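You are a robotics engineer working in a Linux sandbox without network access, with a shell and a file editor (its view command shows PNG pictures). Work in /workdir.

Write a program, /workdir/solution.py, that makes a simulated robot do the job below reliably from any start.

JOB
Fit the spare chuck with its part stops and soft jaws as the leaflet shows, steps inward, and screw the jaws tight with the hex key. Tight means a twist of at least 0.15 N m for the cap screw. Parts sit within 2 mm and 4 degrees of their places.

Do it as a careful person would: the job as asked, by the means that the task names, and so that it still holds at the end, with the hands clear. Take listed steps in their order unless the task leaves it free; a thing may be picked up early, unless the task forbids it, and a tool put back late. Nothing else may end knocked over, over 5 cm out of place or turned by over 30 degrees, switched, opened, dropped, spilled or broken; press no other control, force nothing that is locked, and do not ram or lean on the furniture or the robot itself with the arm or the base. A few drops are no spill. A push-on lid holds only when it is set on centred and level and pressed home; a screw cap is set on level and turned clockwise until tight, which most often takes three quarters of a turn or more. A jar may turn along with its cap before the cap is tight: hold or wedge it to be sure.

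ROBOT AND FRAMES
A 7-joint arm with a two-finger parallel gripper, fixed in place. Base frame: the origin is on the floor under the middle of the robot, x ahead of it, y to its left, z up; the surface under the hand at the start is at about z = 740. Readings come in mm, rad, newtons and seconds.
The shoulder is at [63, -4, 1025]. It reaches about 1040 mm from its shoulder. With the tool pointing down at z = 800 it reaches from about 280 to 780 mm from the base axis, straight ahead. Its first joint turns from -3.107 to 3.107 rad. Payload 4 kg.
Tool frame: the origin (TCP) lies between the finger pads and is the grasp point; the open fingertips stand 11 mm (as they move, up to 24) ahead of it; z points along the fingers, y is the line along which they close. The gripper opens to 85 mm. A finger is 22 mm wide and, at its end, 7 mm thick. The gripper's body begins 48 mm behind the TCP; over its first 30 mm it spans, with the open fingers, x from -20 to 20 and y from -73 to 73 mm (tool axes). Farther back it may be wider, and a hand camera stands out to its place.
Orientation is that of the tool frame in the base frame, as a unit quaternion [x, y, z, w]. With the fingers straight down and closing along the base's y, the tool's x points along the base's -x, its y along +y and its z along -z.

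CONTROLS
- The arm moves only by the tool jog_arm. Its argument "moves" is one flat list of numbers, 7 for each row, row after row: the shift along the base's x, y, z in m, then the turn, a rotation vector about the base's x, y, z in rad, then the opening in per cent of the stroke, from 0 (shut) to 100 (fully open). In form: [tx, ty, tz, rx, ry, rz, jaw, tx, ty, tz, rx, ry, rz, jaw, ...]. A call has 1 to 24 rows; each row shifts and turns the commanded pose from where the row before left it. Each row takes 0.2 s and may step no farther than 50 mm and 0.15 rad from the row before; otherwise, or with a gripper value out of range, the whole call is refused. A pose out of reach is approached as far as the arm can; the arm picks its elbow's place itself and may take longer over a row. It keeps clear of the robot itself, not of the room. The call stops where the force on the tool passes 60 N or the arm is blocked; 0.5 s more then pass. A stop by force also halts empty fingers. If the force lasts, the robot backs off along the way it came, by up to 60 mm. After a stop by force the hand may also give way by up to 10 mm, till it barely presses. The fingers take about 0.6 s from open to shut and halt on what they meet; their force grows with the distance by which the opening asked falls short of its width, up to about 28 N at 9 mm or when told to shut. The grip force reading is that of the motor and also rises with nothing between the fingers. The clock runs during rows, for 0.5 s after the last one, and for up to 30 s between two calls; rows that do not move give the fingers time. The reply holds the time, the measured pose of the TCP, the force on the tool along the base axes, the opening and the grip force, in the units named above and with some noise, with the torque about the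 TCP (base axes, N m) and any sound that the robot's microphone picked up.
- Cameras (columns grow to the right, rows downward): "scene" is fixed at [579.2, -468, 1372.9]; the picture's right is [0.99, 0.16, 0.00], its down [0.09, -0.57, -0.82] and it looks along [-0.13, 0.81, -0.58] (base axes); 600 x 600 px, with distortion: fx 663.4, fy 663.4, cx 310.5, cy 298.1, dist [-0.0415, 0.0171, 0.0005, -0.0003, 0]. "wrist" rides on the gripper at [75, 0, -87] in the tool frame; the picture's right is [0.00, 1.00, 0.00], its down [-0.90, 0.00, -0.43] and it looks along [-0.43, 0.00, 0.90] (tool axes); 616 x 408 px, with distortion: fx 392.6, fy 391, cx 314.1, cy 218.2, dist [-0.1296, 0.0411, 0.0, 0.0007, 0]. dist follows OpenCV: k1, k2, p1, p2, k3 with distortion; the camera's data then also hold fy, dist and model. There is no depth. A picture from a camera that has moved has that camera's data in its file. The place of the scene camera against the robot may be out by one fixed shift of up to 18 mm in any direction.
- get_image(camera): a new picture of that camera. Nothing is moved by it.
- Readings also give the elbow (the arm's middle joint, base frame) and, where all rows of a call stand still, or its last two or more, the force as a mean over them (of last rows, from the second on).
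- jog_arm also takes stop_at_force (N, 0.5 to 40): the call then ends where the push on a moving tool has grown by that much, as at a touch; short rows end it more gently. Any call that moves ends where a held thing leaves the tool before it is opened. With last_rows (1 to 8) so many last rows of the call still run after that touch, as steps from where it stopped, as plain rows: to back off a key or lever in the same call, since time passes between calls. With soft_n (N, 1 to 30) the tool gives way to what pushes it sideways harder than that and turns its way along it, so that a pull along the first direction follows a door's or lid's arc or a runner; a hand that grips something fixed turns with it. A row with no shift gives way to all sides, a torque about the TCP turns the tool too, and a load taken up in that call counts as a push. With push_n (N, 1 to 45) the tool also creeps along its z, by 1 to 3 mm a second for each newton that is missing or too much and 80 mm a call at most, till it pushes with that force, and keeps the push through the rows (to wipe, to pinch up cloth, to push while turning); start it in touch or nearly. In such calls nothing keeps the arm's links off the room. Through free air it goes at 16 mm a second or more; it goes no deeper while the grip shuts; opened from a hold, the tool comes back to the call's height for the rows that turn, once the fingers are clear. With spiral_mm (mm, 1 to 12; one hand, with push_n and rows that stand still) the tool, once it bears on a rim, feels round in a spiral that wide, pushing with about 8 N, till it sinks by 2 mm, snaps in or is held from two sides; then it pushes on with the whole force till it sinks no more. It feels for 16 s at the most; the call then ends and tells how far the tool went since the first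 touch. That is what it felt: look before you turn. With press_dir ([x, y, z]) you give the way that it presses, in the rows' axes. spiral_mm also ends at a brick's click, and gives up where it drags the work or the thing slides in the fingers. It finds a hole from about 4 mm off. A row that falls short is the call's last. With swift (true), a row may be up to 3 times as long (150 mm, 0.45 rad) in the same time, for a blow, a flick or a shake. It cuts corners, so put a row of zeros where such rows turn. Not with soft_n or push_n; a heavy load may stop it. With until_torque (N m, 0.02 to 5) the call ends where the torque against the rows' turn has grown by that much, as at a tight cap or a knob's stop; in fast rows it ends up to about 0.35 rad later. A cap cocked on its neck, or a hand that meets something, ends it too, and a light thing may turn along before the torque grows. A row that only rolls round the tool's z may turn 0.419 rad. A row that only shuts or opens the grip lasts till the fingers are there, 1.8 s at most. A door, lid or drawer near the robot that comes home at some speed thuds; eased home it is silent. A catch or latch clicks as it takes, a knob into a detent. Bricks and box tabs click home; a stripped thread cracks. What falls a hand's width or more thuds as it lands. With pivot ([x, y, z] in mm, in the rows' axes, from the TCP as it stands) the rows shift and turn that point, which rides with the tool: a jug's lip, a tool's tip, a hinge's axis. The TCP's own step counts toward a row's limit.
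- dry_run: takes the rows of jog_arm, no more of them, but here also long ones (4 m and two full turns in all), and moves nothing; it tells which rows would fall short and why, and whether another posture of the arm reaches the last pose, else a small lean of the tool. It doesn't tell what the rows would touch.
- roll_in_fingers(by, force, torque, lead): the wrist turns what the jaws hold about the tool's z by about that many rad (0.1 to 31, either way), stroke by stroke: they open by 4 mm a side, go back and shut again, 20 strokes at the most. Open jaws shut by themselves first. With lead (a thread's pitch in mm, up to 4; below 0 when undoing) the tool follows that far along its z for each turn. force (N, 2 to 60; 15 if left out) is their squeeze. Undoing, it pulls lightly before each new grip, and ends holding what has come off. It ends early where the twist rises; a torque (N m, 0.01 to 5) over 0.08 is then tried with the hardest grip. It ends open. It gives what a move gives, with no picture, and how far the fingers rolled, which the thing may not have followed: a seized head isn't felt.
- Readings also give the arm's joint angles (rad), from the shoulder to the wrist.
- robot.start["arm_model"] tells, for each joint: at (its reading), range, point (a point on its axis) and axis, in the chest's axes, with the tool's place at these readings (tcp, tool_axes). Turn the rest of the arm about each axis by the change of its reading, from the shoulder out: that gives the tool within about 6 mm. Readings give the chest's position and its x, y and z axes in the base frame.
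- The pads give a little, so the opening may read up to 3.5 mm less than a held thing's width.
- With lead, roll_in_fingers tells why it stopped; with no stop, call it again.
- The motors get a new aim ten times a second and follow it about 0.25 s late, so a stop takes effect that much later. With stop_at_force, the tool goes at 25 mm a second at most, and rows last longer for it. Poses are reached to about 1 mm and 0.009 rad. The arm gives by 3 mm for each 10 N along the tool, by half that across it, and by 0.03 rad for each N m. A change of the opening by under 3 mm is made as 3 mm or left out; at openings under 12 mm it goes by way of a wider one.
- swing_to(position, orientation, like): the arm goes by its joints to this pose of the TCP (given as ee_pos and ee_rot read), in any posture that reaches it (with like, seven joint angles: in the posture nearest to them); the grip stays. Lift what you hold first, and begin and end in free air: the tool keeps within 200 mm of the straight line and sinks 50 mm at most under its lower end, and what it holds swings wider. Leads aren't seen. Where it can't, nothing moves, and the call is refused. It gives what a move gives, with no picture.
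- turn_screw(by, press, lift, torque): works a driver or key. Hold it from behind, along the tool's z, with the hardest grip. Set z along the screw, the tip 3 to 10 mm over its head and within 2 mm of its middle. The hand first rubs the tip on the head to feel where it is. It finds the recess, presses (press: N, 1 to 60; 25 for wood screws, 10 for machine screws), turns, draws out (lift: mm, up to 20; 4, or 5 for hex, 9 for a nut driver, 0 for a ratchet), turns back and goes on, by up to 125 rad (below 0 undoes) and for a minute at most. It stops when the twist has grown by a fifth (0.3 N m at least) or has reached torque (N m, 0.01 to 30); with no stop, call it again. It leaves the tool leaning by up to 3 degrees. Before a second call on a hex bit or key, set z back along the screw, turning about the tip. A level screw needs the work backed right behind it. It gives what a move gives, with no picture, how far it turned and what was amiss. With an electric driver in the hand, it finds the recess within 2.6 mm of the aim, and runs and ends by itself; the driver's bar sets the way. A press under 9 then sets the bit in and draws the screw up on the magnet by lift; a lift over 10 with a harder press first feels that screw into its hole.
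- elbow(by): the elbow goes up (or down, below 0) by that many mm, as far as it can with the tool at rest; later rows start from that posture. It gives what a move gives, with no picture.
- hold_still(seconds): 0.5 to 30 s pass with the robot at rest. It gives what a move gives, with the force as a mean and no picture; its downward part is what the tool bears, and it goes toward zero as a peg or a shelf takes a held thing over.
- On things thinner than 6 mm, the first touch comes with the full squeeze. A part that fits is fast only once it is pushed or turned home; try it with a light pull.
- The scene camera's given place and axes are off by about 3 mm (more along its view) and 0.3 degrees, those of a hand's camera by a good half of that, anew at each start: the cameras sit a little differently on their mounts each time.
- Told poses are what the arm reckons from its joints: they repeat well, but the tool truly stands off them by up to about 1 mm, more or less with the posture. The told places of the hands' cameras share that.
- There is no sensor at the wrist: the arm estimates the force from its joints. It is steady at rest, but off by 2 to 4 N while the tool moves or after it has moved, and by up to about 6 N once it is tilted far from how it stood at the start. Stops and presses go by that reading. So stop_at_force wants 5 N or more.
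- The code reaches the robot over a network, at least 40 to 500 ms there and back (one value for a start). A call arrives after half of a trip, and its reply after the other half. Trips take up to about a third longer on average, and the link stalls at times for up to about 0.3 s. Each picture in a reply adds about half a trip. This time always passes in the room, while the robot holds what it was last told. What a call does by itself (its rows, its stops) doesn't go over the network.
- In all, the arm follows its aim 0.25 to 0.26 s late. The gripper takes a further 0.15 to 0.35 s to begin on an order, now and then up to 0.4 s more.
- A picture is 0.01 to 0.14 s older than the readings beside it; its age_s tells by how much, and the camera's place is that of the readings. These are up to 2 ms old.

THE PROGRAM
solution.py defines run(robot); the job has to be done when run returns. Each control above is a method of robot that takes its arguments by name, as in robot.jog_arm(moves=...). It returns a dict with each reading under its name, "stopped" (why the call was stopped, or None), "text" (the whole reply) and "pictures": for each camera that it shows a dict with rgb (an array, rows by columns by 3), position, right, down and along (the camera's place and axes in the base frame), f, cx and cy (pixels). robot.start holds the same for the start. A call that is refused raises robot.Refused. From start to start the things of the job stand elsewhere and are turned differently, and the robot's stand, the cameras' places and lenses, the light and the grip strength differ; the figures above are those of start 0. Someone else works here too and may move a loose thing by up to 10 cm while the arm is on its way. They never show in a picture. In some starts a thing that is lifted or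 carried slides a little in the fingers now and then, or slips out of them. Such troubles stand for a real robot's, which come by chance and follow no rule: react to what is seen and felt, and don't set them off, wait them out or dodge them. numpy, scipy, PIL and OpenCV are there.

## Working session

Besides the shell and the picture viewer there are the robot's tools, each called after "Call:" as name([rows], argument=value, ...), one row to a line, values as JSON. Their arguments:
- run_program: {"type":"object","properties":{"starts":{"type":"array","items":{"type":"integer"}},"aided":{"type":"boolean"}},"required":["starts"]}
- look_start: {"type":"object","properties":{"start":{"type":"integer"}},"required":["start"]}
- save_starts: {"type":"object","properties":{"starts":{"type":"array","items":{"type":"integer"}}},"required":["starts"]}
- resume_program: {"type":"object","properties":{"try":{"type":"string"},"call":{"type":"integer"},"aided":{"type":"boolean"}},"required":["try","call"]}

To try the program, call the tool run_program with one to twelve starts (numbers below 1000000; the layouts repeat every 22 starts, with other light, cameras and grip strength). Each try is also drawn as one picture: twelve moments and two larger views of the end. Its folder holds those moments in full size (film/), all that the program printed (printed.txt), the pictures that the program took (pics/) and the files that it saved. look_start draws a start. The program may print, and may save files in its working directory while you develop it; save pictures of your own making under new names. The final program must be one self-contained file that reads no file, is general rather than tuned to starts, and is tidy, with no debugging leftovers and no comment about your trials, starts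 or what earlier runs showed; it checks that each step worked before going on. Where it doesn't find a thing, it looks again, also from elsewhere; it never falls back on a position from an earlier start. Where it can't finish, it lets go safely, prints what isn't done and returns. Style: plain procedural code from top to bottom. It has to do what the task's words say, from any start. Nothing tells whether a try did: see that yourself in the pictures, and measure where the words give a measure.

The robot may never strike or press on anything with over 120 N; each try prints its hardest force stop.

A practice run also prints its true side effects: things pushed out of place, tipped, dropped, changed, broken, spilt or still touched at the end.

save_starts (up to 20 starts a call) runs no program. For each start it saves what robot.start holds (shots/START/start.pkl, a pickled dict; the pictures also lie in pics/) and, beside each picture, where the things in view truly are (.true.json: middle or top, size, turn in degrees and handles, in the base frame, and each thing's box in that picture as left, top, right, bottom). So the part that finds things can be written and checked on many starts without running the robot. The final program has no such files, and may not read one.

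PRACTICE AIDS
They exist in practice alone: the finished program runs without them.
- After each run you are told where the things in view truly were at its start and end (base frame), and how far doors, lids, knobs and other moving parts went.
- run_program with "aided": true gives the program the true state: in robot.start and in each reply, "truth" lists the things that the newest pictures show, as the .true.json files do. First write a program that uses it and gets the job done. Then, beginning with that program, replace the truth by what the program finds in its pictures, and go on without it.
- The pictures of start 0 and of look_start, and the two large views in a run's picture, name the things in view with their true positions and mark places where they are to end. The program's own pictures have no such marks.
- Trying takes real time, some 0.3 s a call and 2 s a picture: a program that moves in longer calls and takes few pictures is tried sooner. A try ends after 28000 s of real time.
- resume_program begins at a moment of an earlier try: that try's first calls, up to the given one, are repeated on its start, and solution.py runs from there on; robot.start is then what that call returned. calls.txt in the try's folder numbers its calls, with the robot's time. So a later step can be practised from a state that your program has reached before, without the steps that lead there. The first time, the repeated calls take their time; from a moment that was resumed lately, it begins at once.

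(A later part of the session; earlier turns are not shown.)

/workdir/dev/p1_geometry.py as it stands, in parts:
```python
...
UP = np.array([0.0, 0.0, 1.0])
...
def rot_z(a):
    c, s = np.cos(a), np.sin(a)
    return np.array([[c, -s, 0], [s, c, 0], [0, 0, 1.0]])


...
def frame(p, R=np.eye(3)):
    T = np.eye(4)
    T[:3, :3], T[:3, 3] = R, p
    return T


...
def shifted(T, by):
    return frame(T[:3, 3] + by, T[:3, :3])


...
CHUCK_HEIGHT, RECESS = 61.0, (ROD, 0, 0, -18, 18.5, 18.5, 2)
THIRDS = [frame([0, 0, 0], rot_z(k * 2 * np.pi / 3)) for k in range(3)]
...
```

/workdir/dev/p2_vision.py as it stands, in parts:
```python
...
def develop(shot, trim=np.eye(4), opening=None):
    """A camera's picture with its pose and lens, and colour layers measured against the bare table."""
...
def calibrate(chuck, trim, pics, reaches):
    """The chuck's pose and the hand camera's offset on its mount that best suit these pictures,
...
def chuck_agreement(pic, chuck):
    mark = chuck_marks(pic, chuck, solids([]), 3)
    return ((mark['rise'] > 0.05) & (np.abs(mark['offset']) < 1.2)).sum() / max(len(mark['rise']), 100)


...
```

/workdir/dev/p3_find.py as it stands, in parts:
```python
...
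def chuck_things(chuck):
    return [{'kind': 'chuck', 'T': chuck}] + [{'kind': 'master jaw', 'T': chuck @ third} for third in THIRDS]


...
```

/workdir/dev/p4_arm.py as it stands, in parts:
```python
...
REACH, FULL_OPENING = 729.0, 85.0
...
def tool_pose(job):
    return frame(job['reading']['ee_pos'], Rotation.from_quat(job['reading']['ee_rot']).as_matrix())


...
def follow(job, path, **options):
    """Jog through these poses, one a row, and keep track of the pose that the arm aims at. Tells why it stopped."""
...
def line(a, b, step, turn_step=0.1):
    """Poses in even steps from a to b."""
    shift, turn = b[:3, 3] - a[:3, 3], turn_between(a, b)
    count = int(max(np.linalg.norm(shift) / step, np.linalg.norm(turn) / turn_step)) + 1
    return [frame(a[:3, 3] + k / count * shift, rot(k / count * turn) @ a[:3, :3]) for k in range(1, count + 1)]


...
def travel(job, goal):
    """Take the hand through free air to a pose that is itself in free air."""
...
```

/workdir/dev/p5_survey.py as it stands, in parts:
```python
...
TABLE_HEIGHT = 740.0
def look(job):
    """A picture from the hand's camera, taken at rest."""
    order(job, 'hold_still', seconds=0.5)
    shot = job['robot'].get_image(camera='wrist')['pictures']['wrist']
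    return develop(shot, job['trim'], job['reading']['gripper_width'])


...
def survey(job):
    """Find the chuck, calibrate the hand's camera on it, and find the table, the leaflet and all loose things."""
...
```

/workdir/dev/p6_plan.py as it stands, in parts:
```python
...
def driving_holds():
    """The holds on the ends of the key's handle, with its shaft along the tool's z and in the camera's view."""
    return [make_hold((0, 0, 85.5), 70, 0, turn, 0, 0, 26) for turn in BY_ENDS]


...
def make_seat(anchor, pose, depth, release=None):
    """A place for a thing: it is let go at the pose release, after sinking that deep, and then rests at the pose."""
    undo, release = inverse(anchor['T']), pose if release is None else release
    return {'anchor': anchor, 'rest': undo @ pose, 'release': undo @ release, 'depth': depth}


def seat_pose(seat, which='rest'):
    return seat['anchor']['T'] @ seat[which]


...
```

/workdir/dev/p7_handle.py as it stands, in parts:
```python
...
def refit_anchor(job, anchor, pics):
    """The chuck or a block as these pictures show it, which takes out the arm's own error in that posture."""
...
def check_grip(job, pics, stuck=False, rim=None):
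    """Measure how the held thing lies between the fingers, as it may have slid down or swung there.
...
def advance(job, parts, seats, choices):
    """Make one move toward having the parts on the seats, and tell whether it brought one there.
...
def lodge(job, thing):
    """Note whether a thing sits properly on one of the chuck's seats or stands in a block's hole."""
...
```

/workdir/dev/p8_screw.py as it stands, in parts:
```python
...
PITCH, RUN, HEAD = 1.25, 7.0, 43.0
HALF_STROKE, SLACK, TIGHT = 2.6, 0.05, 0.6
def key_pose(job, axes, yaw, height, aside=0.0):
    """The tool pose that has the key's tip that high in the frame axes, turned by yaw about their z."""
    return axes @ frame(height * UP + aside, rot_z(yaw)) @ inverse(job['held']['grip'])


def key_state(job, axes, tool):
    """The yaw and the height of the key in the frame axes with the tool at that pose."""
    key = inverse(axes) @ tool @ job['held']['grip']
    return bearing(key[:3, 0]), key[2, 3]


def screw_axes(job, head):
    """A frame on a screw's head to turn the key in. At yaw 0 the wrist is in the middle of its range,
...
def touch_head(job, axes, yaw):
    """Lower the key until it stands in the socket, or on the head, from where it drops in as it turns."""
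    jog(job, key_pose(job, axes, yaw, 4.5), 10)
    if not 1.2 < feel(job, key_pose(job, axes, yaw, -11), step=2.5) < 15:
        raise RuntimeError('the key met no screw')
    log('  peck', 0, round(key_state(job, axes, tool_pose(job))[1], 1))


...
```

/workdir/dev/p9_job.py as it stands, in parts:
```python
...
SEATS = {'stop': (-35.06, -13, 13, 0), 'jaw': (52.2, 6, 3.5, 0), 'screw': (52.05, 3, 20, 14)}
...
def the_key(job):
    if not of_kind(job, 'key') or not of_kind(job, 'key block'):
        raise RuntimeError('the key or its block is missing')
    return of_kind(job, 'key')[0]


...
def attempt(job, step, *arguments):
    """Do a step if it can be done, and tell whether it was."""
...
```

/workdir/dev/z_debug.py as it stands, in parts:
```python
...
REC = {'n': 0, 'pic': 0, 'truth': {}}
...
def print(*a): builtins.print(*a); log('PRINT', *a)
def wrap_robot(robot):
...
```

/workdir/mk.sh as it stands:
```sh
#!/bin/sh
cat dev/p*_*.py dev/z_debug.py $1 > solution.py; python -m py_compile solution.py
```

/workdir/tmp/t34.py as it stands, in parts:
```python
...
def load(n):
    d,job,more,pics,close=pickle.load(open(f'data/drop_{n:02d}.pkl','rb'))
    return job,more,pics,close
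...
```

Call:
run_program(starts=[100,101,102,103,104,105,106,107,108,109], aided=false)

```text
start 100: the program ran to its end; ended at 1292 s after 666 calls; force stops 0; side effects: none; picture: runs/033_start100/film.png
truly, at the start (base frame, mm): part stop middle [813.0, -142.0, 760.0], turned -5.0 degrees; soft jaw middle [725.0, 46.0, 755.0], turned 73.0 degrees; part stop middle [490.0, -225.0, 760.0], turned 43.0 degrees; soft jaw middle [790.0, -211.0, 755.0], turned -160.0 degrees; part stop middle [583.0, -187.0, 760.0], turned 134.0 degrees; soft jaw middle [667.0, -245.0, 755.0], turned -79.0 degrees; cap screw middle [427.0, -279.0, 745.0], turned 124.0 degrees; cap screw middle [378.0, -249.0, 745.0], turned 173.0 degrees; cap screw middle [402.0, -424.0, 745.0], turned 27.0 degrees; stop block middle [651.0, -85.0, 751.0], turned -135.0 degrees; hex key middle [492.0, -510.0, 793.0], turned -126.0 degrees; screw block middle [297.0, -438.0, 753.0], turned -135.0 degrees
truly, at the end (base frame, mm): part stop middle [513.0, -300.0, 808.0], turned 57.0 degrees; soft jaw middle [551.0, -274.0, 822.0], turned 75.0 degrees; part stop middle [528.0, -359.0, 808.0], turned 87.0 degrees; soft jaw middle [486.0, -339.0, 822.0], turned -164.0 degrees; part stop middle [571.0, -316.0, 808.0], turned -60.0 degrees; soft jaw middle [575.0, -362.0, 822.0], turned -45.0 degrees; cap screw middle [574.0, -362.0, 818.0], turned 170.0 degrees; cap screw middle [487.0, -339.0, 818.0], turned 53.0 degrees; cap screw middle [551.0, -275.0, 818.0], turned 45.0 degrees; hex key middle [492.0, -509.0, 793.0], turned -126.0 degrees; screw block middle [297.0, -438.0, 753.0], turned -135.0 degrees; key block middle [492.0, -510.0, 763.0], turned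 -126.0 degrees; stop block middle [651.0, -85.0, 751.0], turned -135.0 degrees
trouble: the fingers met something
done

start 101: the program ran to its end; ended at 1236 s after 593 calls; force stops 0; side effects: none; picture: runs/033_start101/film.png
truly, at the start (base frame, mm): part stop middle [601.0, 270.0, 760.0], turned 177.0 degrees; soft jaw middle [603.0, 547.0, 755.0], turned 108.0 degrees; part stop middle [489.0, 229.0, 760.0], turned 105.0 degrees; soft jaw middle [727.0, 525.0, 755.0], turned 75.0 degrees; part stop middle [680.0, 236.0, 772.0], turned 157.0 degrees; soft jaw middle [789.0, 338.0, 755.0], turned 123.0 degrees; cap screw middle [513.0, 117.0, 745.0], turned -160.0 degrees; cap screw middle [494.0, 181.0, 745.0], turned 180.0 degrees; cap screw middle [663.0, -191.0, 745.0], turned -75.0 degrees; stop block middle [570.0, 400.0, 751.0], turned -90.0 degrees
truly, at the end (base frame, mm): part stop middle [625.0, 150.0, 808.0], turned -33.0 degrees; soft jaw middle [634.0, 196.0, 822.0], turned 120.0 degrees; part stop middle [678.0, 120.0, 808.0], turned 103.0 degrees; soft jaw middle [713.0, 150.0, 822.0], turned 0.0 degrees; part stop middle [678.0, 180.0, 808.0], turned 140.0 degrees; soft jaw middle [633.0, 104.0, 822.0], turned -120.0 degrees; cap screw middle [712.0, 150.0, 818.0], turned 170.0 degrees; cap screw middle [634.0, 105.0, 818.0], turned 127.0 degrees; cap screw middle [634.0, 195.0, 818.0], turned 70.0 degrees; screw block middle [570.0, -100.0, 753.0], turned -90.0 degrees; hex key middle [745.0, -107.0, 793.0], turned -65.0 degrees; stop block middle [570.0, 400.0, 751.0], turned -90.0 degrees; key block middle [746.0, -107.0, 763.0], turned -65.0 degrees
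done

start 102: the program ran to its end; ended at 1421 s after 642 calls; force stops 0; side effects: none; picture: runs/033_start102/film.png
truly, at the start (base frame, mm): part stop middle [509.0, 6.0, 760.0], turned -61.0 degrees; soft jaw middle [644.0, 138.0, 755.0], turned -157.0 degrees; part stop middle [774.0, 241.0, 760.0], turned 173.0 degrees; soft jaw middle [796.0, 117.0, 755.0], turned -166.0 degrees; part stop middle [533.0, 84.0, 760.0], turned 14.0 degrees; soft jaw middle [686.0, 294.0, 755.0], turned 175.0 degrees; cap screw middle [626.0, -149.0, 745.0], turned -177.0 degrees; cap screw middle [625.0, -227.0, 745.0], turned 88.0 degrees; cap screw middle [497.0, -175.0, 745.0], turned -110.0 degrees; hex key middle [715.0, -175.0, 793.0], turned -83.0 degrees; screw block middle [570.0, -250.0, 753.0], turned -90.0 degrees; key block middle [715.0, -175.0, 763.0], turned -83.0 degrees
truly, at the end (base frame, mm): part stop middle [678.0, -31.0, 808.0], turned 30.0 degrees; soft jaw middle [634.0, 46.0, 822.0], turned 120.0 degrees; part stop middle [678.0, 30.0, 808.0], turned 114.0 degrees; soft jaw middle [633.0, -46.0, 822.0], turned -120.0 degrees; part stop middle [625.0, 0.0, 808.0], turned -17.0 degrees; soft jaw middle [713.0, 0.0, 822.0], turned 1.0 degrees; cap screw middle [634.0, -45.0, 818.0], turned -157.0 degrees; cap screw middle [634.0, 45.0, 818.0], turned 60.0 degrees; cap screw middle [712.0, 0.0, 818.0], turned 58.0 degrees; hex key middle [715.0, -175.0, 793.0], turned -84.0 degrees; screw block middle [570.0, -250.0, 753.0], turned -90.0 degrees; stop block middle [570.0, 250.0, 751.0], turned -90.0 degrees; key block middle [715.0, -175.0, 763.0], turned -83.0 degrees
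trouble: the jaw is not where it was
done

start 103: the program ran to its end; ended at 2028 s after 1001 calls; force stops 0; side effects: none; picture: runs/033_start103/film.png
truly, at the start (base frame, mm): part stop middle [282.0, 744.0, 760.0], turned -21.0 degrees; soft jaw middle [-19.0, 591.0, 755.0], turned 104.0 degrees; part stop middle [149.0, 615.0, 760.0], turned 100.0 degrees; soft jaw middle [310.0, 437.0, 755.0], turned -105.0 degrees; part stop middle [144.0, 569.0, 760.0], turned 114.0 degrees; soft jaw middle [22.0, 710.0, 755.0], turned 109.0 degrees; cap screw middle [382.0, 473.0, 745.0], turned -89.0 degrees; cap screw middle [477.0, 465.0, 745.0], turned -130.0 degrees; cap screw middle [310.0, 511.0, 745.0], turned -124.0 degrees; stop block middle [50.0, 520.0, 751.0], turned 0.0 degrees
truly, at the end (base frame, mm): part stop middle [330.0, 628.0, 808.0], turned 24.0 degrees; soft jaw middle [346.0, 584.0, 822.0], turned -30.0 degrees; part stop middle [300.0, 575.0, 808.0], turned -171.0 degrees; soft jaw middle [255.0, 583.0, 822.0], turned -150.0 degrees; part stop middle [270.0, 628.0, 808.0], turned 115.0 degrees; soft jaw middle [300.0, 663.0, 822.0], turned 90.0 degrees; cap screw middle [345.0, 584.0, 818.0], turned -136.0 degrees; cap screw middle [255.0, 584.0, 818.0], turned -106.0 degrees; cap screw middle [300.0, 662.0, 819.0], turned -113.0 degrees; stop block middle [50.0, 520.0, 751.0], turned 0.0 degrees; hex key middle [500.0, 629.0, 794.0], turned 176.0 degrees; screw block middle [550.0, 519.0, 753.0], turned 1.0 degrees; key block middle [500.0, 628.0, 763.0], turned -3.0 degrees
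trouble: the key does not go in
trouble: the arm stopped: stopped in row 3: the arm was blocked; the commanded pose is now the measured one
trouble: the key has shifted in the fingers
trouble: the key has shifted in the fingers
done

start 104: the program ran to its end; ended at 2228 s after 918 calls; force stops 0; side effects: none; picture: runs/033_start104/film.png
truly, at the start (base frame, mm): part stop middle [679.0, 260.0, 760.0], turned 154.0 degrees; soft jaw middle [501.0, 198.0, 755.0], turned 31.0 degrees; part stop middle [707.0, 421.0, 760.0], turned -179.0 degrees; soft jaw middle [495.0, 283.0, 755.0], turned -38.0 degrees; part stop middle [640.0, 232.0, 760.0], turned 10.0 degrees; soft jaw middle [569.0, 130.0, 755.0], turned 166.0 degrees; cap screw middle [508.0, -97.0, 745.0], turned -118.0 degrees; cap screw middle [508.0, -388.0, 745.0], turned 117.0 degrees; cap screw middle [645.0, -200.0, 745.0], turned 46.0 degrees; screw block middle [570.0, -250.0, 753.0], turned -90.0 degrees; hex key middle [768.0, -162.0, 793.0], turned -93.0 degrees
truly, at the end (base frame, mm): part stop middle [678.0, -31.0, 808.0], turned -162.0 degrees; soft jaw middle [634.0, 46.0, 822.0], turned 120.0 degrees; part stop middle [678.0, 30.0, 808.0], turned 119.0 degrees; soft jaw middle [713.0, 0.0, 822.0], turned 0.0 degrees; part stop middle [625.0, 0.0, 808.0], turned -116.0 degrees; soft jaw middle [634.0, -46.0, 822.0], turned -120.0 degrees; cap screw middle [712.0, 0.0, 818.0], turned 59.0 degrees; cap screw middle [634.0, 45.0, 818.0], turned 56.0 degrees; cap screw middle [634.0, -45.0, 818.0], turned -134.0 degrees; screw block middle [569.0, -250.0, 753.0], turned -90.0 degrees; stop block middle [570.0, 250.0, 751.0], turned -90.0 degrees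; hex key middle [769.0, -162.0, 794.0], turned -92.0 degrees; key block middle [768.0, -162.0, 763.0], turned -93.0 degrees
trouble: the stop slipped
trouble: the stop slipped
trouble: the key slipped
trouble: the key has shifted in the fingers
done

start 105: the program ran to its end; ended at 2133 s after 887 calls; force stops 0; side effects: none; picture: runs/033_start105/film.png
truly, at the start (base frame, mm): part stop middle [378.0, 576.0, 760.0], turned -171.0 degrees; soft jaw middle [309.0, 563.0, 755.0], turned -119.0 degrees; part stop middle [257.0, 440.0, 760.0], turned -81.0 degrees; soft jaw middle [490.0, 572.0, 755.0], turned -146.0 degrees; part stop middle [522.0, 403.0, 772.0], turned -15.0 degrees; soft jaw middle [273.0, 347.0, 755.0], turned -3.0 degrees; cap screw middle [638.0, 200.0, 745.0], turned 34.0 degrees; cap screw middle [453.0, 308.0, 745.0], turned -96.0 degrees; cap screw middle [724.0, 87.0, 745.0], turned -178.0 degrees; screw block middle [544.0, 191.0, 753.0], turned -45.0 degrees; hex key middle [664.0, 336.0, 793.0], turned -18.0 degrees
truly, at the end (base frame, mm): part stop middle [465.0, 422.0, 808.0], turned 161.0 degrees; soft jaw middle [380.0, 445.0, 822.0], turned 165.0 degrees; part stop middle [407.0, 407.0, 808.0], turned -19.0 degrees; soft jaw middle [445.0, 380.0, 822.0], turned -75.0 degrees; part stop middle [422.0, 465.0, 808.0], turned 104.0 degrees; soft jaw middle [469.0, 469.0, 822.0], turned 45.0 degrees; cap screw middle [468.0, 468.0, 818.0], turned 135.0 degrees; cap screw middle [381.0, 445.0, 818.0], turned 147.0 degrees; cap screw middle [445.0, 381.0, 818.0], turned 83.0 degrees; screw block middle [544.0, 191.0, 753.0], turned -45.0 degrees; stop block middle [191.0, 545.0, 751.0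], turned -45.0 degrees; hex key middle [664.0, 336.0, 793.0], turned -18.0 degrees; key block middle [664.0, 336.0, 763.0], turned -18.0 degrees
trouble: the jaw slipped
trouble: the screw slipped
trouble: the screw slipped
trouble: the screw slipped
trouble: the key has shifted in the fingers
trouble: the key has shifted in the fingers
done

start 106: the program ran to its end; ended at 1330 s after 657 calls; force stops 0; side effects: none; picture: runs/033_start106/film.png
truly, at the start (base frame, mm): part stop middle [829.0, 400.0, 760.0], turned -42.0 degrees; soft jaw middle [675.0, 352.0, 755.0], turned 150.0 degrees; part stop middle [756.0, 422.0, 760.0], turned -121.0 degrees; soft jaw middle [502.0, 352.0, 755.0], turned 62.0 degrees; part stop middle [472.0, 497.0, 760.0], turned 168.0 degrees; soft jaw middle [516.0, 207.0, 755.0], turned 144.0 degrees; cap screw middle [724.0, -33.0, 745.0], turned -91.0 degrees; cap screw middle [647.0, -18.0, 745.0], turned 27.0 degrees; cap screw middle [504.0, -133.0, 745.0], turned -18.0 degrees; stop block middle [570.0, 400.0, 751.0], turned -90.0 degrees
truly, at the end (base frame, mm): part stop middle [625.0, 150.0, 808.0], turned 19.0 degrees; soft jaw middle [634.0, 196.0, 822.0], turned 120.0 degrees; part stop middle [678.0, 180.0, 808.0], turned 148.0 degrees; soft jaw middle [634.0, 104.0, 822.0], turned -120.0 degrees; part stop middle [678.0, 120.0, 808.0], turned 18.0 degrees; soft jaw middle [713.0, 149.0, 822.0], turned 0.0 degrees; cap screw middle [634.0, 105.0, 818.0], turned 134.0 degrees; cap screw middle [712.0, 150.0, 818.0], turned 83.0 degrees; cap screw middle [634.0, 195.0, 818.0], turned 102.0 degrees; screw block middle [570.0, -100.0, 753.0], turned -90.0 degrees; hex key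 middle [704.0, -158.0, 793.0], turned -58.0 degrees; stop block middle [570.0, 400.0, 751.0], turned -90.0 degrees; key block middle [704.0, -159.0, 763.0], turned -58.0 degrees
trouble: the jaw is not where it was
done

start 107: the program ran to its end; ended at 1295 s after 595 calls; force stops 0; side effects: none; picture: runs/033_start107/film.png
truly, at the start (base frame, mm): part stop middle [656.0, 322.0, 760.0], turned -149.0 degrees; soft jaw middle [545.0, 238.0, 755.0], turned -142.0 degrees; part stop middle [517.0, 148.0, 760.0], turned -166.0 degrees; soft jaw middle [686.0, 268.0, 755.0], turned -161.0 degrees; part stop middle [660.0, 413.0, 760.0], turned 76.0 degrees; soft jaw middle [710.0, 454.0, 755.0], turned -69.0 degrees; cap screw middle [510.0, -4.0, 745.0], turned 123.0 degrees; cap screw middle [530.0, 66.0, 745.0], turned -146.0 degrees; cap screw middle [658.0, -228.0, 745.0], turned -180.0 degrees; hex key middle [703.0, -120.0, 793.0], turned -110.0 degrees; screw block middle [570.0, -150.0, 753.0], turned -90.0 degrees; key block middle [703.0, -120.0, 763.0], turned -110.0 degrees; stop block middle [570.0, 350.0, 751.0], turned -90.0 degrees
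truly, at the end (base frame, mm): part stop middle [678.0, 70.0, 808.0], turned 150.0 degrees; soft jaw middle [634.0, 146.0, 822.0], turned 120.0 degrees; part stop middle [625.0, 100.0, 808.0], turned -46.0 degrees; soft jaw middle [633.0, 54.0, 822.0], turned -120.0 degrees; part stop middle [678.0, 130.0, 808.0], turned -14.0 degrees; soft jaw middle [713.0, 100.0, 822.0], turned 0.0 degrees; cap screw middle [634.0, 145.0, 818.0], turned 79.0 degrees; cap screw middle [712.0, 100.0, 818.0], turned -137.0 degrees; cap screw middle [634.0, 55.0, 818.0], turned 137.0 degrees; hex key middle [703.0, -120.0, 793.0], turned -110.0 degrees; screw block middle [570.0, -150.0, 753.0], turned -90.0 degrees; key block middle [703.0, -120.0, 763.0], turned -110.0 degrees; stop block middle [570.0, 350.0, 751.0], turned -90.0 degrees; leaflet middle [877.0, 207.0, 873.0], turned -88.0 degrees
done

start 108: the program ran to its end; ended at 1247 s after 597 calls; force stops 0; side effects: none; picture: runs/033_start108/film.png
truly, at the start (base frame, mm): part stop middle [528.0, 172.0, 760.0], turned -20.0 degrees; soft jaw middle [700.0, 321.0, 755.0], turned 6.0 degrees; part stop middle [626.0, 336.0, 760.0], turned 37.0 degrees; soft jaw middle [672.0, 538.0, 755.0], turned 117.0 degrees; part stop middle [468.0, 385.0, 760.0], turned 147.0 degrees; soft jaw middle [555.0, 518.0, 755.0], turned -20.0 degrees; cap screw middle [484.0, 63.0, 745.0], turned 180.0 degrees; cap screw middle [612.0, 6.0, 745.0], turned -98.0 degrees; cap screw middle [599.0, -204.0, 745.0], turned 148.0 degrees; hex key middle [704.0, -63.0, 793.0], turned -59.0 degrees; stop block middle [570.0, 400.0, 751.0], turned -90.0 degrees; screw block middle [570.0, -100.0, 753.0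], turned -90.0 degrees; key block middle [704.0, -63.0, 763.0], turned -59.0 degrees
truly, at the end (base frame, mm): part stop middle [625.0, 150.0, 808.0], turned -51.0 degrees; soft jaw middle [634.0, 104.0, 822.0], turned -120.0 degrees; part stop middle [678.0, 181.0, 808.0], turned -8.0 degrees; soft jaw middle [634.0, 196.0, 822.0], turned 120.0 degrees; part stop middle [678.0, 120.0, 808.0], turned -3.0 degrees; soft jaw middle [713.0, 150.0, 822.0], turned 0.0 degrees; cap screw middle [634.0, 105.0, 818.0], turned 132.0 degrees; cap screw middle [634.0, 195.0, 818.0], turned 70.0 degrees; cap screw middle [712.0, 150.0, 818.0], turned -110.0 degrees; hex key middle [704.0, -63.0, 793.0], turned -59.0 degrees; screw block middle [570.0, -100.0, 753.0], turned -90.0 degrees; key block middle [704.0, -63.0, 763.0], turned -59.0 degrees; stop block middle [570.0, 400.0, 751.0], turned -90.0 degrees
done

start 109: the program ran to its end; ended at 1752 s after 825 calls; force stops 0; side effects: none; picture: runs/033_start109/film.png
truly, at the start (base frame, mm): part stop middle [524.0, 109.0, 760.0], turned -142.0 degrees; soft jaw middle [494.0, 198.0, 755.0], turned -15.0 degrees; part stop middle [646.0, 272.0, 760.0], turned 172.0 degrees; soft jaw middle [772.0, 196.0, 755.0], turned 179.0 degrees; part stop middle [469.0, 367.0, 760.0], turned 106.0 degrees; soft jaw middle [756.0, 459.0, 755.0], turned -174.0 degrees; cap screw middle [551.0, -48.0, 745.0], turned -50.0 degrees; cap screw middle [673.0, -300.0, 745.0], turned 168.0 degrees; cap screw middle [481.0, 89.0, 745.0], turned 136.0 degrees; stop block middle [570.0, 300.0, 751.0], turned -90.0 degrees
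truly, at the end (base frame, mm): part stop middle [678.0, 20.0, 808.0], turned -128.0 degrees; soft jaw middle [713.0, 50.0, 822.0], turned 0.0 degrees; part stop middle [625.0, 50.0, 808.0], turned -114.0 degrees; soft jaw middle [634.0, 96.0, 822.0], turned 120.0 degrees; part stop middle [678.0, 80.0, 808.0], turned 16.0 degrees; soft jaw middle [634.0, 4.0, 822.0], turned -120.0 degrees; cap screw middle [634.0, 5.0, 818.0], turned 175.0 degrees; cap screw middle [634.0, 95.0, 818.0], turned 131.0 degrees; cap screw middle [712.0, 50.0, 818.0], turned -167.0 degrees; screw block middle [569.0, -201.0, 753.0], turned -90.0 degrees; stop block middle [570.0, 300.0, 751.0], turned -90.0 degrees; hex key middle [782.0, -152.0, 793.0], turned -89.0 degrees; key block middle [782.0, -152.0, 763.0], turned -89.0 degrees
trouble: the key slipped
trouble: the key has shifted in the fingers
trouble: the key has shifted in the fingers
done
```

```bash
cd /workdir; ls runs/033_start103; head -c 1500 runs/033_start103/calls.txt; echo; grep -c . runs/033_start103/calls.txt; grep -n "until_torque" runs/033_start103/calls.txt | cut -c1-260 | head -60
```

```text
calls.txt
film
film.png
pics
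printed.txt
solution.py
1 3.0 s swing_to
2 5.6 s swing_to
3 6.8 s hold_still
4 7.0 s get_image
5 13.7 s swing_to
6 14.9 s hold_still
7 15.1 s get_image
8 18.5 s swing_to
9 19.8 s hold_still
10 20.0 s get_image
11 23.4 s swing_to
12 24.6 s hold_still
13 24.9 s get_image
14 27.2 s swing_to
15 28.4 s hold_still
16 28.7 s get_image
17 31.4 s swing_to
18 32.6 s hold_still
19 32.8 s get_image
20 35.4 s swing_to
21 36.6 s hold_still
22 36.9 s get_image
23 39.3 s swing_to
24 40.5 s hold_still
25 40.8 s get_image
26 42.6 s swing_to
27 43.8 s hold_still
28 44.1 s get_image
29 46.5 s swing_to
30 47.7 s hold_still
31 48.0 s get_image
32 51.1 s swing_to
33 52.3 s hold_still
34 52.6 s get_image
35 56.6 s swing_to
36 57.8 s hold_still
37 58.0 s get_image
38 62.3 s swing_to
39 63.6 s hold_still
40 63.8 s get_image
41 69.1 s swing_to
42 70.3 s hold_still
43 70.6 s get_image
44 73.0 s swing_to
45 74.3 s hold_still
46 74.5 s get_image
47 81.2 s swing_to
48 82.4 s hold_still
49 82.7 s get_image
50 89.4 s swing_to
51 90.6 s hold_still
52 90.8 s get_image
53 114.2 s jog_arm
54 119.6 s swing_to
55 120.8 s hold_still
56 121.1 s get_image
57 124.3 s jog_arm
58 125.6 s hold_still
59 125.8 s get_image
60 128.3 s jog_arm
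61 129.6 s jog_arm
62 131.7 s jog_arm
63 132.9 s swing_to
64 135.3 s swing_to
65 136.5 s swing_to
66 137.7 s hold_still
67 137.9 s get_image
68 139.2 s jog_arm
69 140.8 s jog_arm
70 143.3 s jog_arm
71 144.6 s jog_arm
72 146.3 s jog_arm
73 147.8 s jog_arm
74 149.1 s hold_still
75 149.3 s get_image
76 152.1 s sw
1001
```

View /workdir/runs/033_start103/film.png

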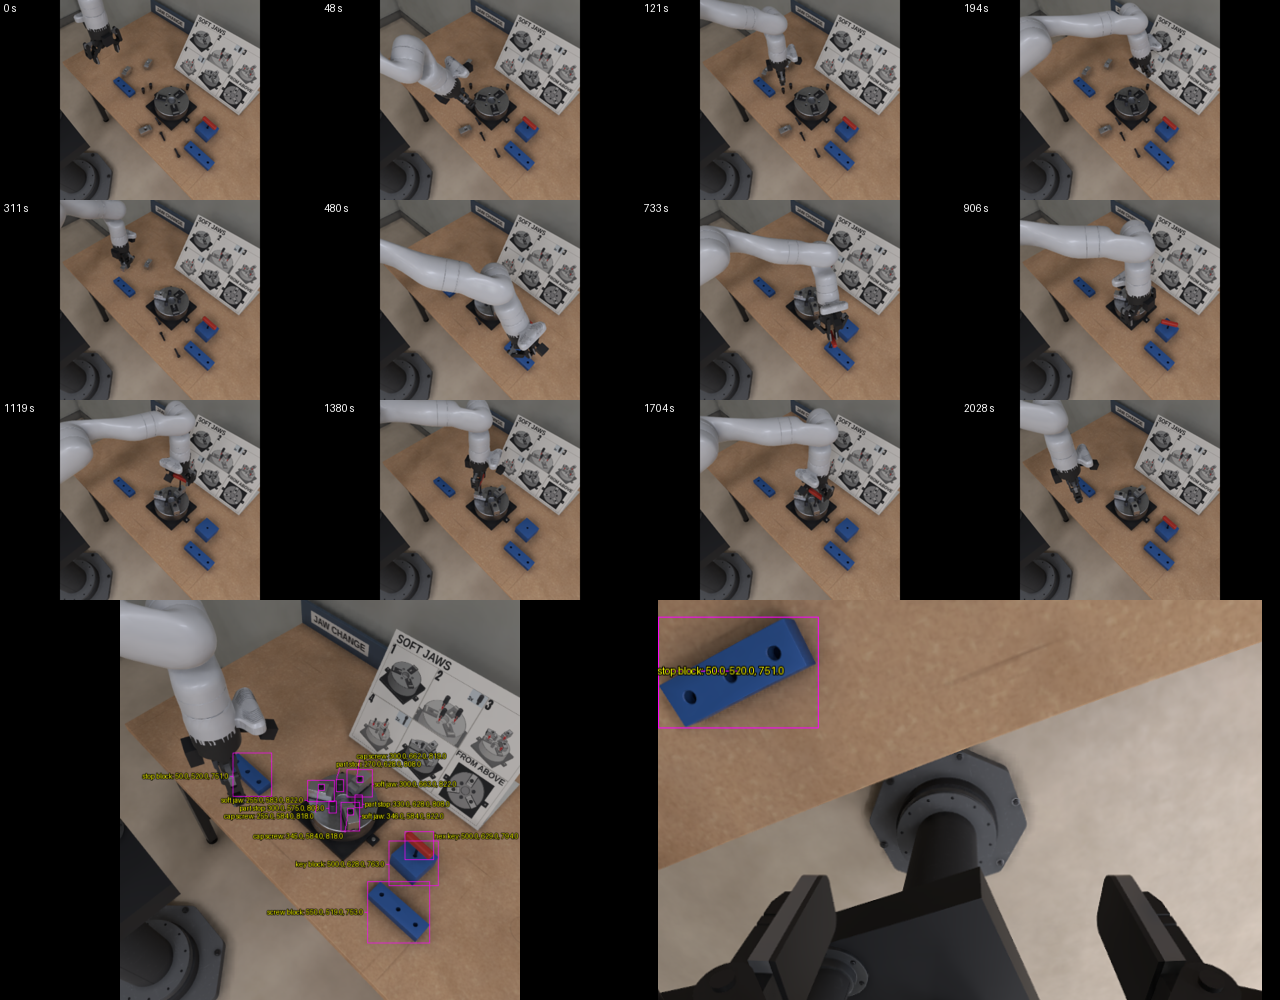

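```bash
cd /workdir; cat > tmp/r_probe.py <<'E'


def screw_truth(job, spot):
    look(job)
    s = [u for u in REC['truth'] if u['name'] == 'cap screw' and np.linalg.norm(np.array(u['centre'][:2]) - spot[:2]) < 10]
    return [(u['centre'], u['yaw'], u['foot_top_z']) for u in s]


def run(robot):
    robot = wrap_robot(robot)
    job = {'robot': robot, 'reading': robot.start, 'opening': FULL_OPENING, 'trim': np.eye(4), 'top': TABLE_HEIGHT,
           'things': [], 'held': None, 'seats': {}, 'failed': [], 'duds': [], 'key out': False,
           'random': np.random.default_rng(0)}
    job['aim'] = tool_pose(job)
    survey(job)
    chuck = job['chuck']
    job['seats'] = {kind: [make_seat(chuck, chuck['T'] @ third @ frame([radius, 0, z]), depth,
                                     chuck['T'] @ third @ frame([radius, 0, z + slide])) for third in THIRDS]
                    for kind, (radius, z, depth, slide) in SEATS.items()}
    for seat in job['seats']['screw']:
        seat.update(sunk=RUN, tight=False, rest=shifted(seat['rest'], -RUN * UP))
    job['things'] = [t for t in job['things'] if t['kind'] not in SEATS]
    for thing in job['things']:
        lodge(job, thing)
    for kind in SEATS:
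        job['things'] += [{'kind': kind, 'T': seat_pose(s), 'seat': s} for s in job['seats'][kind]]
    def probe(job):
        if not any(advance(job, [the_key(job)], [None], driving_holds()) for _ in range(6)):
            raise RuntimeError('no grip')
        for seat in job['seats']['screw']:
            if seat['tight']:
                continue
            key, head = job['held'], frame(HEAD * UP)
            spot = (seat_pose(seat) @ head)[:3, 3]
            axes, yaw = screw_axes(job, spot), HALF_STROKE
            travel(job, key_pose(job, axes, yaw, 20))
            pics = [look(job)]
            check_grip(job, pics)
            axes = screw_axes(job, (refit_anchor(job, job['chuck'], pics)['T'] @ seat['rest'] @ head)[:3, 3])
            print('screw', spot.round(), 'before', screw_truth(job, spot))
            touch_head(job, axes, yaw)
            zero = job['reading']['torque'][2]
            for k in range(60):
                yaw, height = key_state(job, axes, job['aim'])
                if height > -2.5:
                    follow(job, [key_pose(job, axes, yaw - 0.04, height)] * 2, push_n=10)
                else:
                    follow(job, [key_pose(job, axes, yaw - 0.025, height)] * 3)
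                twist = job['reading']['torque'][2] - zero
                print('   step', k, 'height', round(height, 1), 'twist', round(twist, 3), screw_truth(job, spot) if abs(twist) > 0.05 or k % 5 == 0 else '')
                if twist > 0.4:
                    break
            yaw, height = key_state(job, axes, job['aim'])
            eased = key_pose(job, axes, yaw + 0.06, height)
            follow(job, [eased] + line(eased, key_pose(job, axes, yaw + 0.06, 22), 4))
            print('screw', spot.round(), 'after', screw_truth(job, spot))
            seat['tight'] = True
    attempt(job, persist, probe)
E
./mk.sh tmp/r_probe.py
```

```text
(no output)
```

Call:
resume_program(try="033_start103", call=1001, aided=true)

```text
start 103: the program crashed; ended at 2028 s after 0 calls; force stops 0; side effects: none; picture: runs/034_start103/film.png
truly, at the start (base frame, mm): part stop middle [282.0, 744.0, 760.0], turned -21.0 degrees; soft jaw middle [-19.0, 591.0, 755.0], turned 104.0 degrees; part stop middle [149.0, 615.0, 760.0], turned 100.0 degrees; soft jaw middle [310.0, 437.0, 755.0], turned -105.0 degrees; part stop middle [144.0, 569.0, 760.0], turned 114.0 degrees; soft jaw middle [22.0, 710.0, 755.0], turned 109.0 degrees; cap screw middle [382.0, 473.0, 745.0], turned -89.0 degrees; cap screw middle [477.0, 465.0, 745.0], turned -130.0 degrees; cap screw middle [310.0, 511.0, 745.0], turned -124.0 degrees; stop block middle [50.0, 520.0, 751.0], turned 0.0 degrees
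truly, at the end (base frame, mm): part stop middle [330.0, 628.0, 808.0], turned 24.0 degrees; soft jaw middle [346.0, 584.0, 822.0], turned -30.0 degrees; part stop middle [300.0, 575.0, 808.0], turned -171.0 degrees; soft jaw middle [255.0, 583.0, 822.0], turned -150.0 degrees; part stop middle [270.0, 628.0, 808.0], turned 115.0 degrees; soft jaw middle [300.0, 663.0, 822.0], turned 90.0 degrees; cap screw middle [345.0, 584.0, 818.0], turned -136.0 degrees; cap screw middle [255.0, 584.0, 818.0], turned -106.0 degrees; cap screw middle [300.0, 662.0, 819.0], turned -113.0 degrees; stop block middle [50.0, 520.0, 751.0], turned 0.0 degrees; hex key middle [500.0, 629.0, 794.0], turned 176.0 degrees; screw block middle [550.0, 519.0, 753.0], turned 1.0 degrees; key block middle [500.0, 628.0, 763.0], turned -3.0 degrees
Traceback (most recent call last):
  File "solution.py", line 2006, in run
    survey(job)
    ~~~~~~^^^^^
  File "solution.py", line 1105, in survey
    chuck = locate_chuck(job)
  File "solution.py", line 1082, in locate_chuck
    scene = develop(job['robot'].start['pictures']['scene'])
                    ~~~~~~~~~~~~~~~~~~~~~~~~~~~~~~^^^^^^^^^
KeyError: 'scene'
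```

```bash
cd /workdir; sed -i "s|^    robot = wrap_robot(robot)$|    robot = wrap_robot(robot)\n    robot.start['pictures'] = robot.get_image(camera='scene')['pictures']|" tmp/r_probe.py; ./mk.sh tmp/r_probe.py
```

```text
(no output)
```

Call:
resume_program(try="033_start103", call=1001, aided=true)

```text
start 103: the program crashed; ended at 2117 s after 46 calls; force stops 0; side effects: none; picture: runs/035_start103/film.png
truly, at the start (base frame, mm): part stop middle [282.0, 744.0, 760.0], turned -21.0 degrees; soft jaw middle [-19.0, 591.0, 755.0], turned 104.0 degrees; part stop middle [149.0, 615.0, 760.0], turned 100.0 degrees; soft jaw middle [310.0, 437.0, 755.0], turned -105.0 degrees; part stop middle [144.0, 569.0, 760.0], turned 114.0 degrees; soft jaw middle [22.0, 710.0, 755.0], turned 109.0 degrees; cap screw middle [382.0, 473.0, 745.0], turned -89.0 degrees; cap screw middle [477.0, 465.0, 745.0], turned -130.0 degrees; cap screw middle [310.0, 511.0, 745.0], turned -124.0 degrees; stop block middle [50.0, 520.0, 751.0], turned 0.0 degrees
truly, at the end (base frame, mm): part stop middle [330.0, 628.0, 808.0], turned 24.0 degrees; soft jaw middle [346.0, 584.0, 822.0], turned -30.0 degrees; part stop middle [300.0, 575.0, 808.0], turned -171.0 degrees; soft jaw middle [255.0, 583.0, 822.0], turned -150.0 degrees; part stop middle [270.0, 628.0, 808.0], turned 115.0 degrees; soft jaw middle [300.0, 663.0, 822.0], turned 90.0 degrees; cap screw middle [345.0, 584.0, 818.0], turned -136.0 degrees; cap screw middle [255.0, 584.0, 818.0], turned -106.0 degrees; cap screw middle [300.0, 662.0, 819.0], turned -113.0 degrees
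Traceback (most recent call last):
  File "solution.py", line 2007, in run
    survey(job)
    ~~~~~~^^^^^
  File "solution.py", line 1105, in survey
    chuck = locate_chuck(job)
  File "solution.py", line 1093, in locate_chuck
    raise RuntimeError('the chuck was not found')
RuntimeError: the chuck was not found
```

```bash
cd /workdir; ls runs/033_start103/pics | head -8; cat runs/033_start103/pics/002_wrist.json 2>/dev/null | head -40; sed -n 1,30p tmp/lib.py
```

```text
000_scene.json
000_scene.png
000_wrist.json
000_wrist.png
005_wrist.json
005_wrist.png
009_wrist.json
009_wrist.png
import pickle, glob, time, sys, os
for _f in sorted(glob.glob('/workdir/dev/p[0-9]_*.py')): exec(compile(open(_f).read(),_f,'exec'))
np.set_printoptions(suppress=True,linewidth=200,precision=2)
def loadpic(f,trim=np.eye(4),opening=None):
    r=pickle.load(open(f,'rb')); shot=r['pictures']['wrist']
    p=develop(shot,trim,opening if opening is not None else r['arm']['gripper_width']); p['rgb']=shot['rgb']; p['truth']=r.get('truth'); return p
def draw(pic,things,sc=2,col=(0,255,0),marks=None,im=None):
    if im is None: im=cv2.resize(pic['rgb'][:,:,::-1],None,fx=sc,fy=sc,interpolation=cv2.INTER_CUBIC)
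    for t in things:
        for part in SHAPES[t['kind']]:
            uv=(project(pic,apply(t['T'],corners(part)))+0.5)*sc-0.5
            cv2.polylines(im,[cv2.convexHull(np.round(uv*16).astype(np.int32))],True,col,1,cv2.LINE_AA,4)
    for m in marks or []:
        for uv in m['uv']: cv2.circle(im,tuple(np.round(((uv+0.5)*sc-0.5)*16).astype(int)),20,(0,255,255),-1,cv2.LINE_AA,4)
    return im
def crop(pic,im,p,sc,r):
    uv=(project(pic,np.array(p,float))+0.5)*sc
    return cv2.getRectSubPix(im,(int(2*r*sc),int(2*r*sc)),(float(uv[0]),float(uv[1])))
def grid(ims,cols,f='tmp/a.png'):
    ims=list(ims)
    while len(ims)%cols: ims.append(np.zeros_like(ims[0]))
    cv2.imwrite(f,np.vstack([np.hstack(ims[i:i+cols]) for i in range(0,len(ims),cols)]))
def records(d):
    out=[]
    with open(d+'/record.pkl','rb') as f:
        while True:
            try: out.append(pickle.load(f))
            except EOFError: break
    return out
NAME={'part stop':'stop','cap screw':'screw','soft jaw':'jaw','hex key':'key'}
```

```bash
cd /workdir; cat runs/033_start103/pics/005_wrist.json; echo; cat > tmp/cal103.py <<'E'
exec(open('/workdir/tmp/lib.py').read())
import json
from PIL import Image
fs=sorted(glob.glob('runs/033_start103/pics/*_wrist.png'))[1:18]
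pics=[]
for f in fs:
    s=json.load(open(f[:-4]+'.json')); s['rgb']=np.array(Image.open(f).convert('RGB'))
    pics.append(develop(s,np.eye(4),85.2))
chuck=frame([300,610,801],rot_z(np.pi/2))
chuck,trim=calibrate(chuck,np.eye(4),pics,(8,6,4,2,2))
print(chuck,trim,[round(chuck_agreement(p,chuck),2) for p in pics])
pickle.dump((chuck,trim),open('tmp/cal103.pkl','wb'))
E
OMP_NUM_THREADS=1 python tmp/cal103.py
```

```text
{"position": [322.1, 436.2, 1181.1], "right": [0.9918, 0.1275, 0.0006], "down": [0.1158, -0.8986, -0.4232], "along": [-0.0535, 0.4197, -0.9061], "f": 392.6, "cx": 314.1, "cy": 218.2, "fy": 391.0, "dist": [-0.1296, 0.0411, 0.0, 0.0007, 0], "model": "radial", "age_s": 0.052}
[[  0.    -1.     0.   300.53]
 [  1.     0.     0.   609.71]
 [  0.     0.     1.   801.18]
 [  0.     0.     0.     1.  ]] [[ 1.    0.    0.   -0.06]
 [-0.    1.    0.   -1.39]
 [-0.   -0.    1.    1.  ]
 [ 0.    0.    0.    1.  ]] [np.float64(0.93), np.float64(0.94), np.float64(0.0), np.float64(0.58), np.float64(0.92), np.float64(0.64), np.float64(0.0), np.float64(0.0), np.float64(0.99), np.float64(0.96), np.float64(0.93), np.float64(0.0), np.float64(0.94), np.float64(0.88), np.float64(0.93), np.float64(0.86), np.float64(0.84)]
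```

```bash
cd /workdir; python - <<'E'
t=open('tmp/r_probe.py').read()
t=t.replace("""    survey(job)
""","""    c, job['trim'] = pickle.load(open('/workdir/tmp/cal103.pkl', 'rb'))
    job['top'] = c[2, 3] - CHUCK_HEIGHT
    job['table'] = np.array([[-100, 450], [700, 450], [700, 750], [-100, 750]], np.float32)[:, None]
    job['things'] = chuck_things(c) + [{'kind': 'key block', 'T': frame([500.5, 628, job['top']], rot_z(np.radians(-3)))},
        {'kind': 'key', 'T': frame([500.5, 628.5, job['top'] + 6], rot_z(np.radians(176)))},
        {'kind': 'screw block', 'T': frame([550, 519, job['top']], rot_z(0.02))}, {'kind': 'stop block', 'T': frame([50, 520, job['top']])},
        {'kind': 'wall', 'T': c @ frame([200, 0, -CHUCK_HEIGHT])}]
    job['chuck'] = job['things'][0]
""")
open('tmp/r_probe.py','w').write(t)
E
./mk.sh tmp/r_probe.py
```

```text
(no output)
```

Call:
resume_program(try="033_start103", call=1001, aided=true)

```text
start 103: the program ran to its end; ended at 2587 s after 405 calls; force stops 0; side effects: ck key is still touched; picture: runs/036_start103/film.png
truly, at the start (base frame, mm): part stop middle [282.0, 744.0, 760.0], turned -21.0 degrees; soft jaw middle [-19.0, 591.0, 755.0], turned 104.0 degrees; part stop middle [149.0, 615.0, 760.0], turned 100.0 degrees; soft jaw middle [310.0, 437.0, 755.0], turned -105.0 degrees; part stop middle [144.0, 569.0, 760.0], turned 114.0 degrees; soft jaw middle [22.0, 710.0, 755.0], turned 109.0 degrees; cap screw middle [382.0, 473.0, 745.0], turned -89.0 degrees; cap screw middle [477.0, 465.0, 745.0], turned -130.0 degrees; cap screw middle [310.0, 511.0, 745.0], turned -124.0 degrees; stop block middle [50.0, 520.0, 751.0], turned 0.0 degrees
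truly, at the end (base frame, mm): part stop middle [330.0, 628.0, 808.0], turned 24.0 degrees; soft jaw middle [346.0, 584.0, 822.0], turned -30.0 degrees; part stop middle [300.0, 575.0, 808.0], turned -171.0 degrees; soft jaw middle [255.0, 583.0, 822.0], turned -150.0 degrees; part stop middle [270.0, 628.0, 808.0], turned 115.0 degrees; soft jaw middle [300.0, 663.0, 822.0], turned 90.0 degrees; cap screw middle [345.0, 584.0, 818.0], turned -136.0 degrees; cap screw middle [255.0, 584.0, 818.0], turned -106.0 degrees; cap screw middle [300.0, 662.0, 818.0], turned 174.0 degrees; hex key middle [345.0, 584.0, 898.0], turned 70.0 degrees; key block middle [500.0, 628.0, 763.0], turned -3.0 degrees; screw block middle [548.0, 518.0, 753.0], turned 1.0 degrees; leaflet middle [345.0, 899.0, 873.0], turned 1.0 degrees; stop block middle [50.0, 520.0, 751.0], turned 0.0 degrees
twist 0.06 [([255.0, 584.0, 818.0], -106.0, [797.0, 840.0])]
   step 11 height -1.2 twist 0.08 [([255.0, 584.0, 818.0], -106.0, [797.0, 840.0])]
   step 12 height -1.2 twist 0.1 [([255.0, 584.0, 818.0], -106.0, [797.0, 840.0])]
   step 13 height -1.2 twist 0.14 [([255.0, 584.0, 818.0], -106.0, [797.0, 840.0])]
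   step 14 height -1.2 twist 0.74 [([255.0, 584.0, 818.0], -106.0, [797.0, 840.0])]
screw [255. 584. 840.] after [([255.0, 584.0, 818.0], -106.0, [797.0, 840.0])]
screw [346. 584. 840.] before [([345.0, 584.0, 818.0], -136.0, [797.0, 840.0])]
   step 0 height -1.2 twist 0.02 [([345.0, 584.0, 818.0], -136.0, [797.0, 840.0])]
   step 1 height -1.2 twist 0.01 
   step 2 height -1.2 twist -0.01 
   step 3 height -1.2 twist -0.14 [([345.0, 584.0, 818.0], -136.0, [797.0, 840.0])]
   step 4 height -1.2 twist -0.13 [([345.0, 584.0, 818.0], -136.0, [797.0, 840.0])]
   step 5 height -1.2 twist -0.11 [([345.0, 584.0, 818.0], -136.0, [797.0, 840.0])]
   step 6 height -1.2 twist -0.07 [([345.0, 584.0, 818.0], -136.0, [797.0, 840.0])]
   step 7 height -1.2 twist -0.02 
   step 8 height -1.2 twist -0.08 [([345.0, 584.0, 818.0], -136.0, [797.0, 840.0])]
   step 9 height -1.2 twist -0.12 [([345.0, 584.0, 818.0], -136.0, [797.0, 840.0])]
   step 10 height -1.2 twist -0.19 [([345.0, 584.0, 818.0], -136.0, [797.0, 840.0])]
   step 11 height -1.2 twist -0.12 [([345.0, 584.0, 818.0], -136.0, [797.0, 840.0])]
   step 12 height -1.2 twist -0.03 
   step 13 height -1.2 twist -0.07 [([345.0, 584.0, 818.0], -136.0, [797.0, 840.0])]
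   step 14 height -1.2 twist -0.07 [([345.0, 584.0, 818.0], -136.0, [797.0, 840.0])]
   step 15 height -1.2 twist -0.08 [([345.0, 584.0, 818.0], -136.0, [797.0, 840.0])]
   step 16 height -1.2 twist -0.09 [([345.0, 584.0, 818.0], -136.0, [797.0, 840.0])]
   step 17 height -1.2 twist -0.11 [([345.0, 584.0, 818.0], -136.0, [797.0, 840.0])]
   step 18 height -1.2 twist -0.1 [([345.0, 584.0, 818.0], -136.0, [797.0, 840.0])]
   step 19 height -1.2 twist -0.03 
   step 20 height -1.2 twist -0.11 [([345.0, 584.0, 818.0], -136.0, [797.0, 840.0])]
   step 21 height -1.2 twist -0.13 [([345.0, 584.0, 818.0], -136.0, [797.0, 840.0])]
   step 22 height -1.2 twist -0.08 [([345.0, 584.0, 818.0], -136.0, [797.0, 840.0])]
   step 23 height -1.2 twist -0.06 [([345.0, 584.0, 818.0], -136.0, [797.0, 840.0])]
   step 24 height -1.2 twist 0.47 [([345.0, 584.0, 818.0], -136.0, [797.0, 840.0])]
screw [346. 584. 840.] after [([345.0, 584.0, 818.0], -136.0, [797.0, 840.0])]
```

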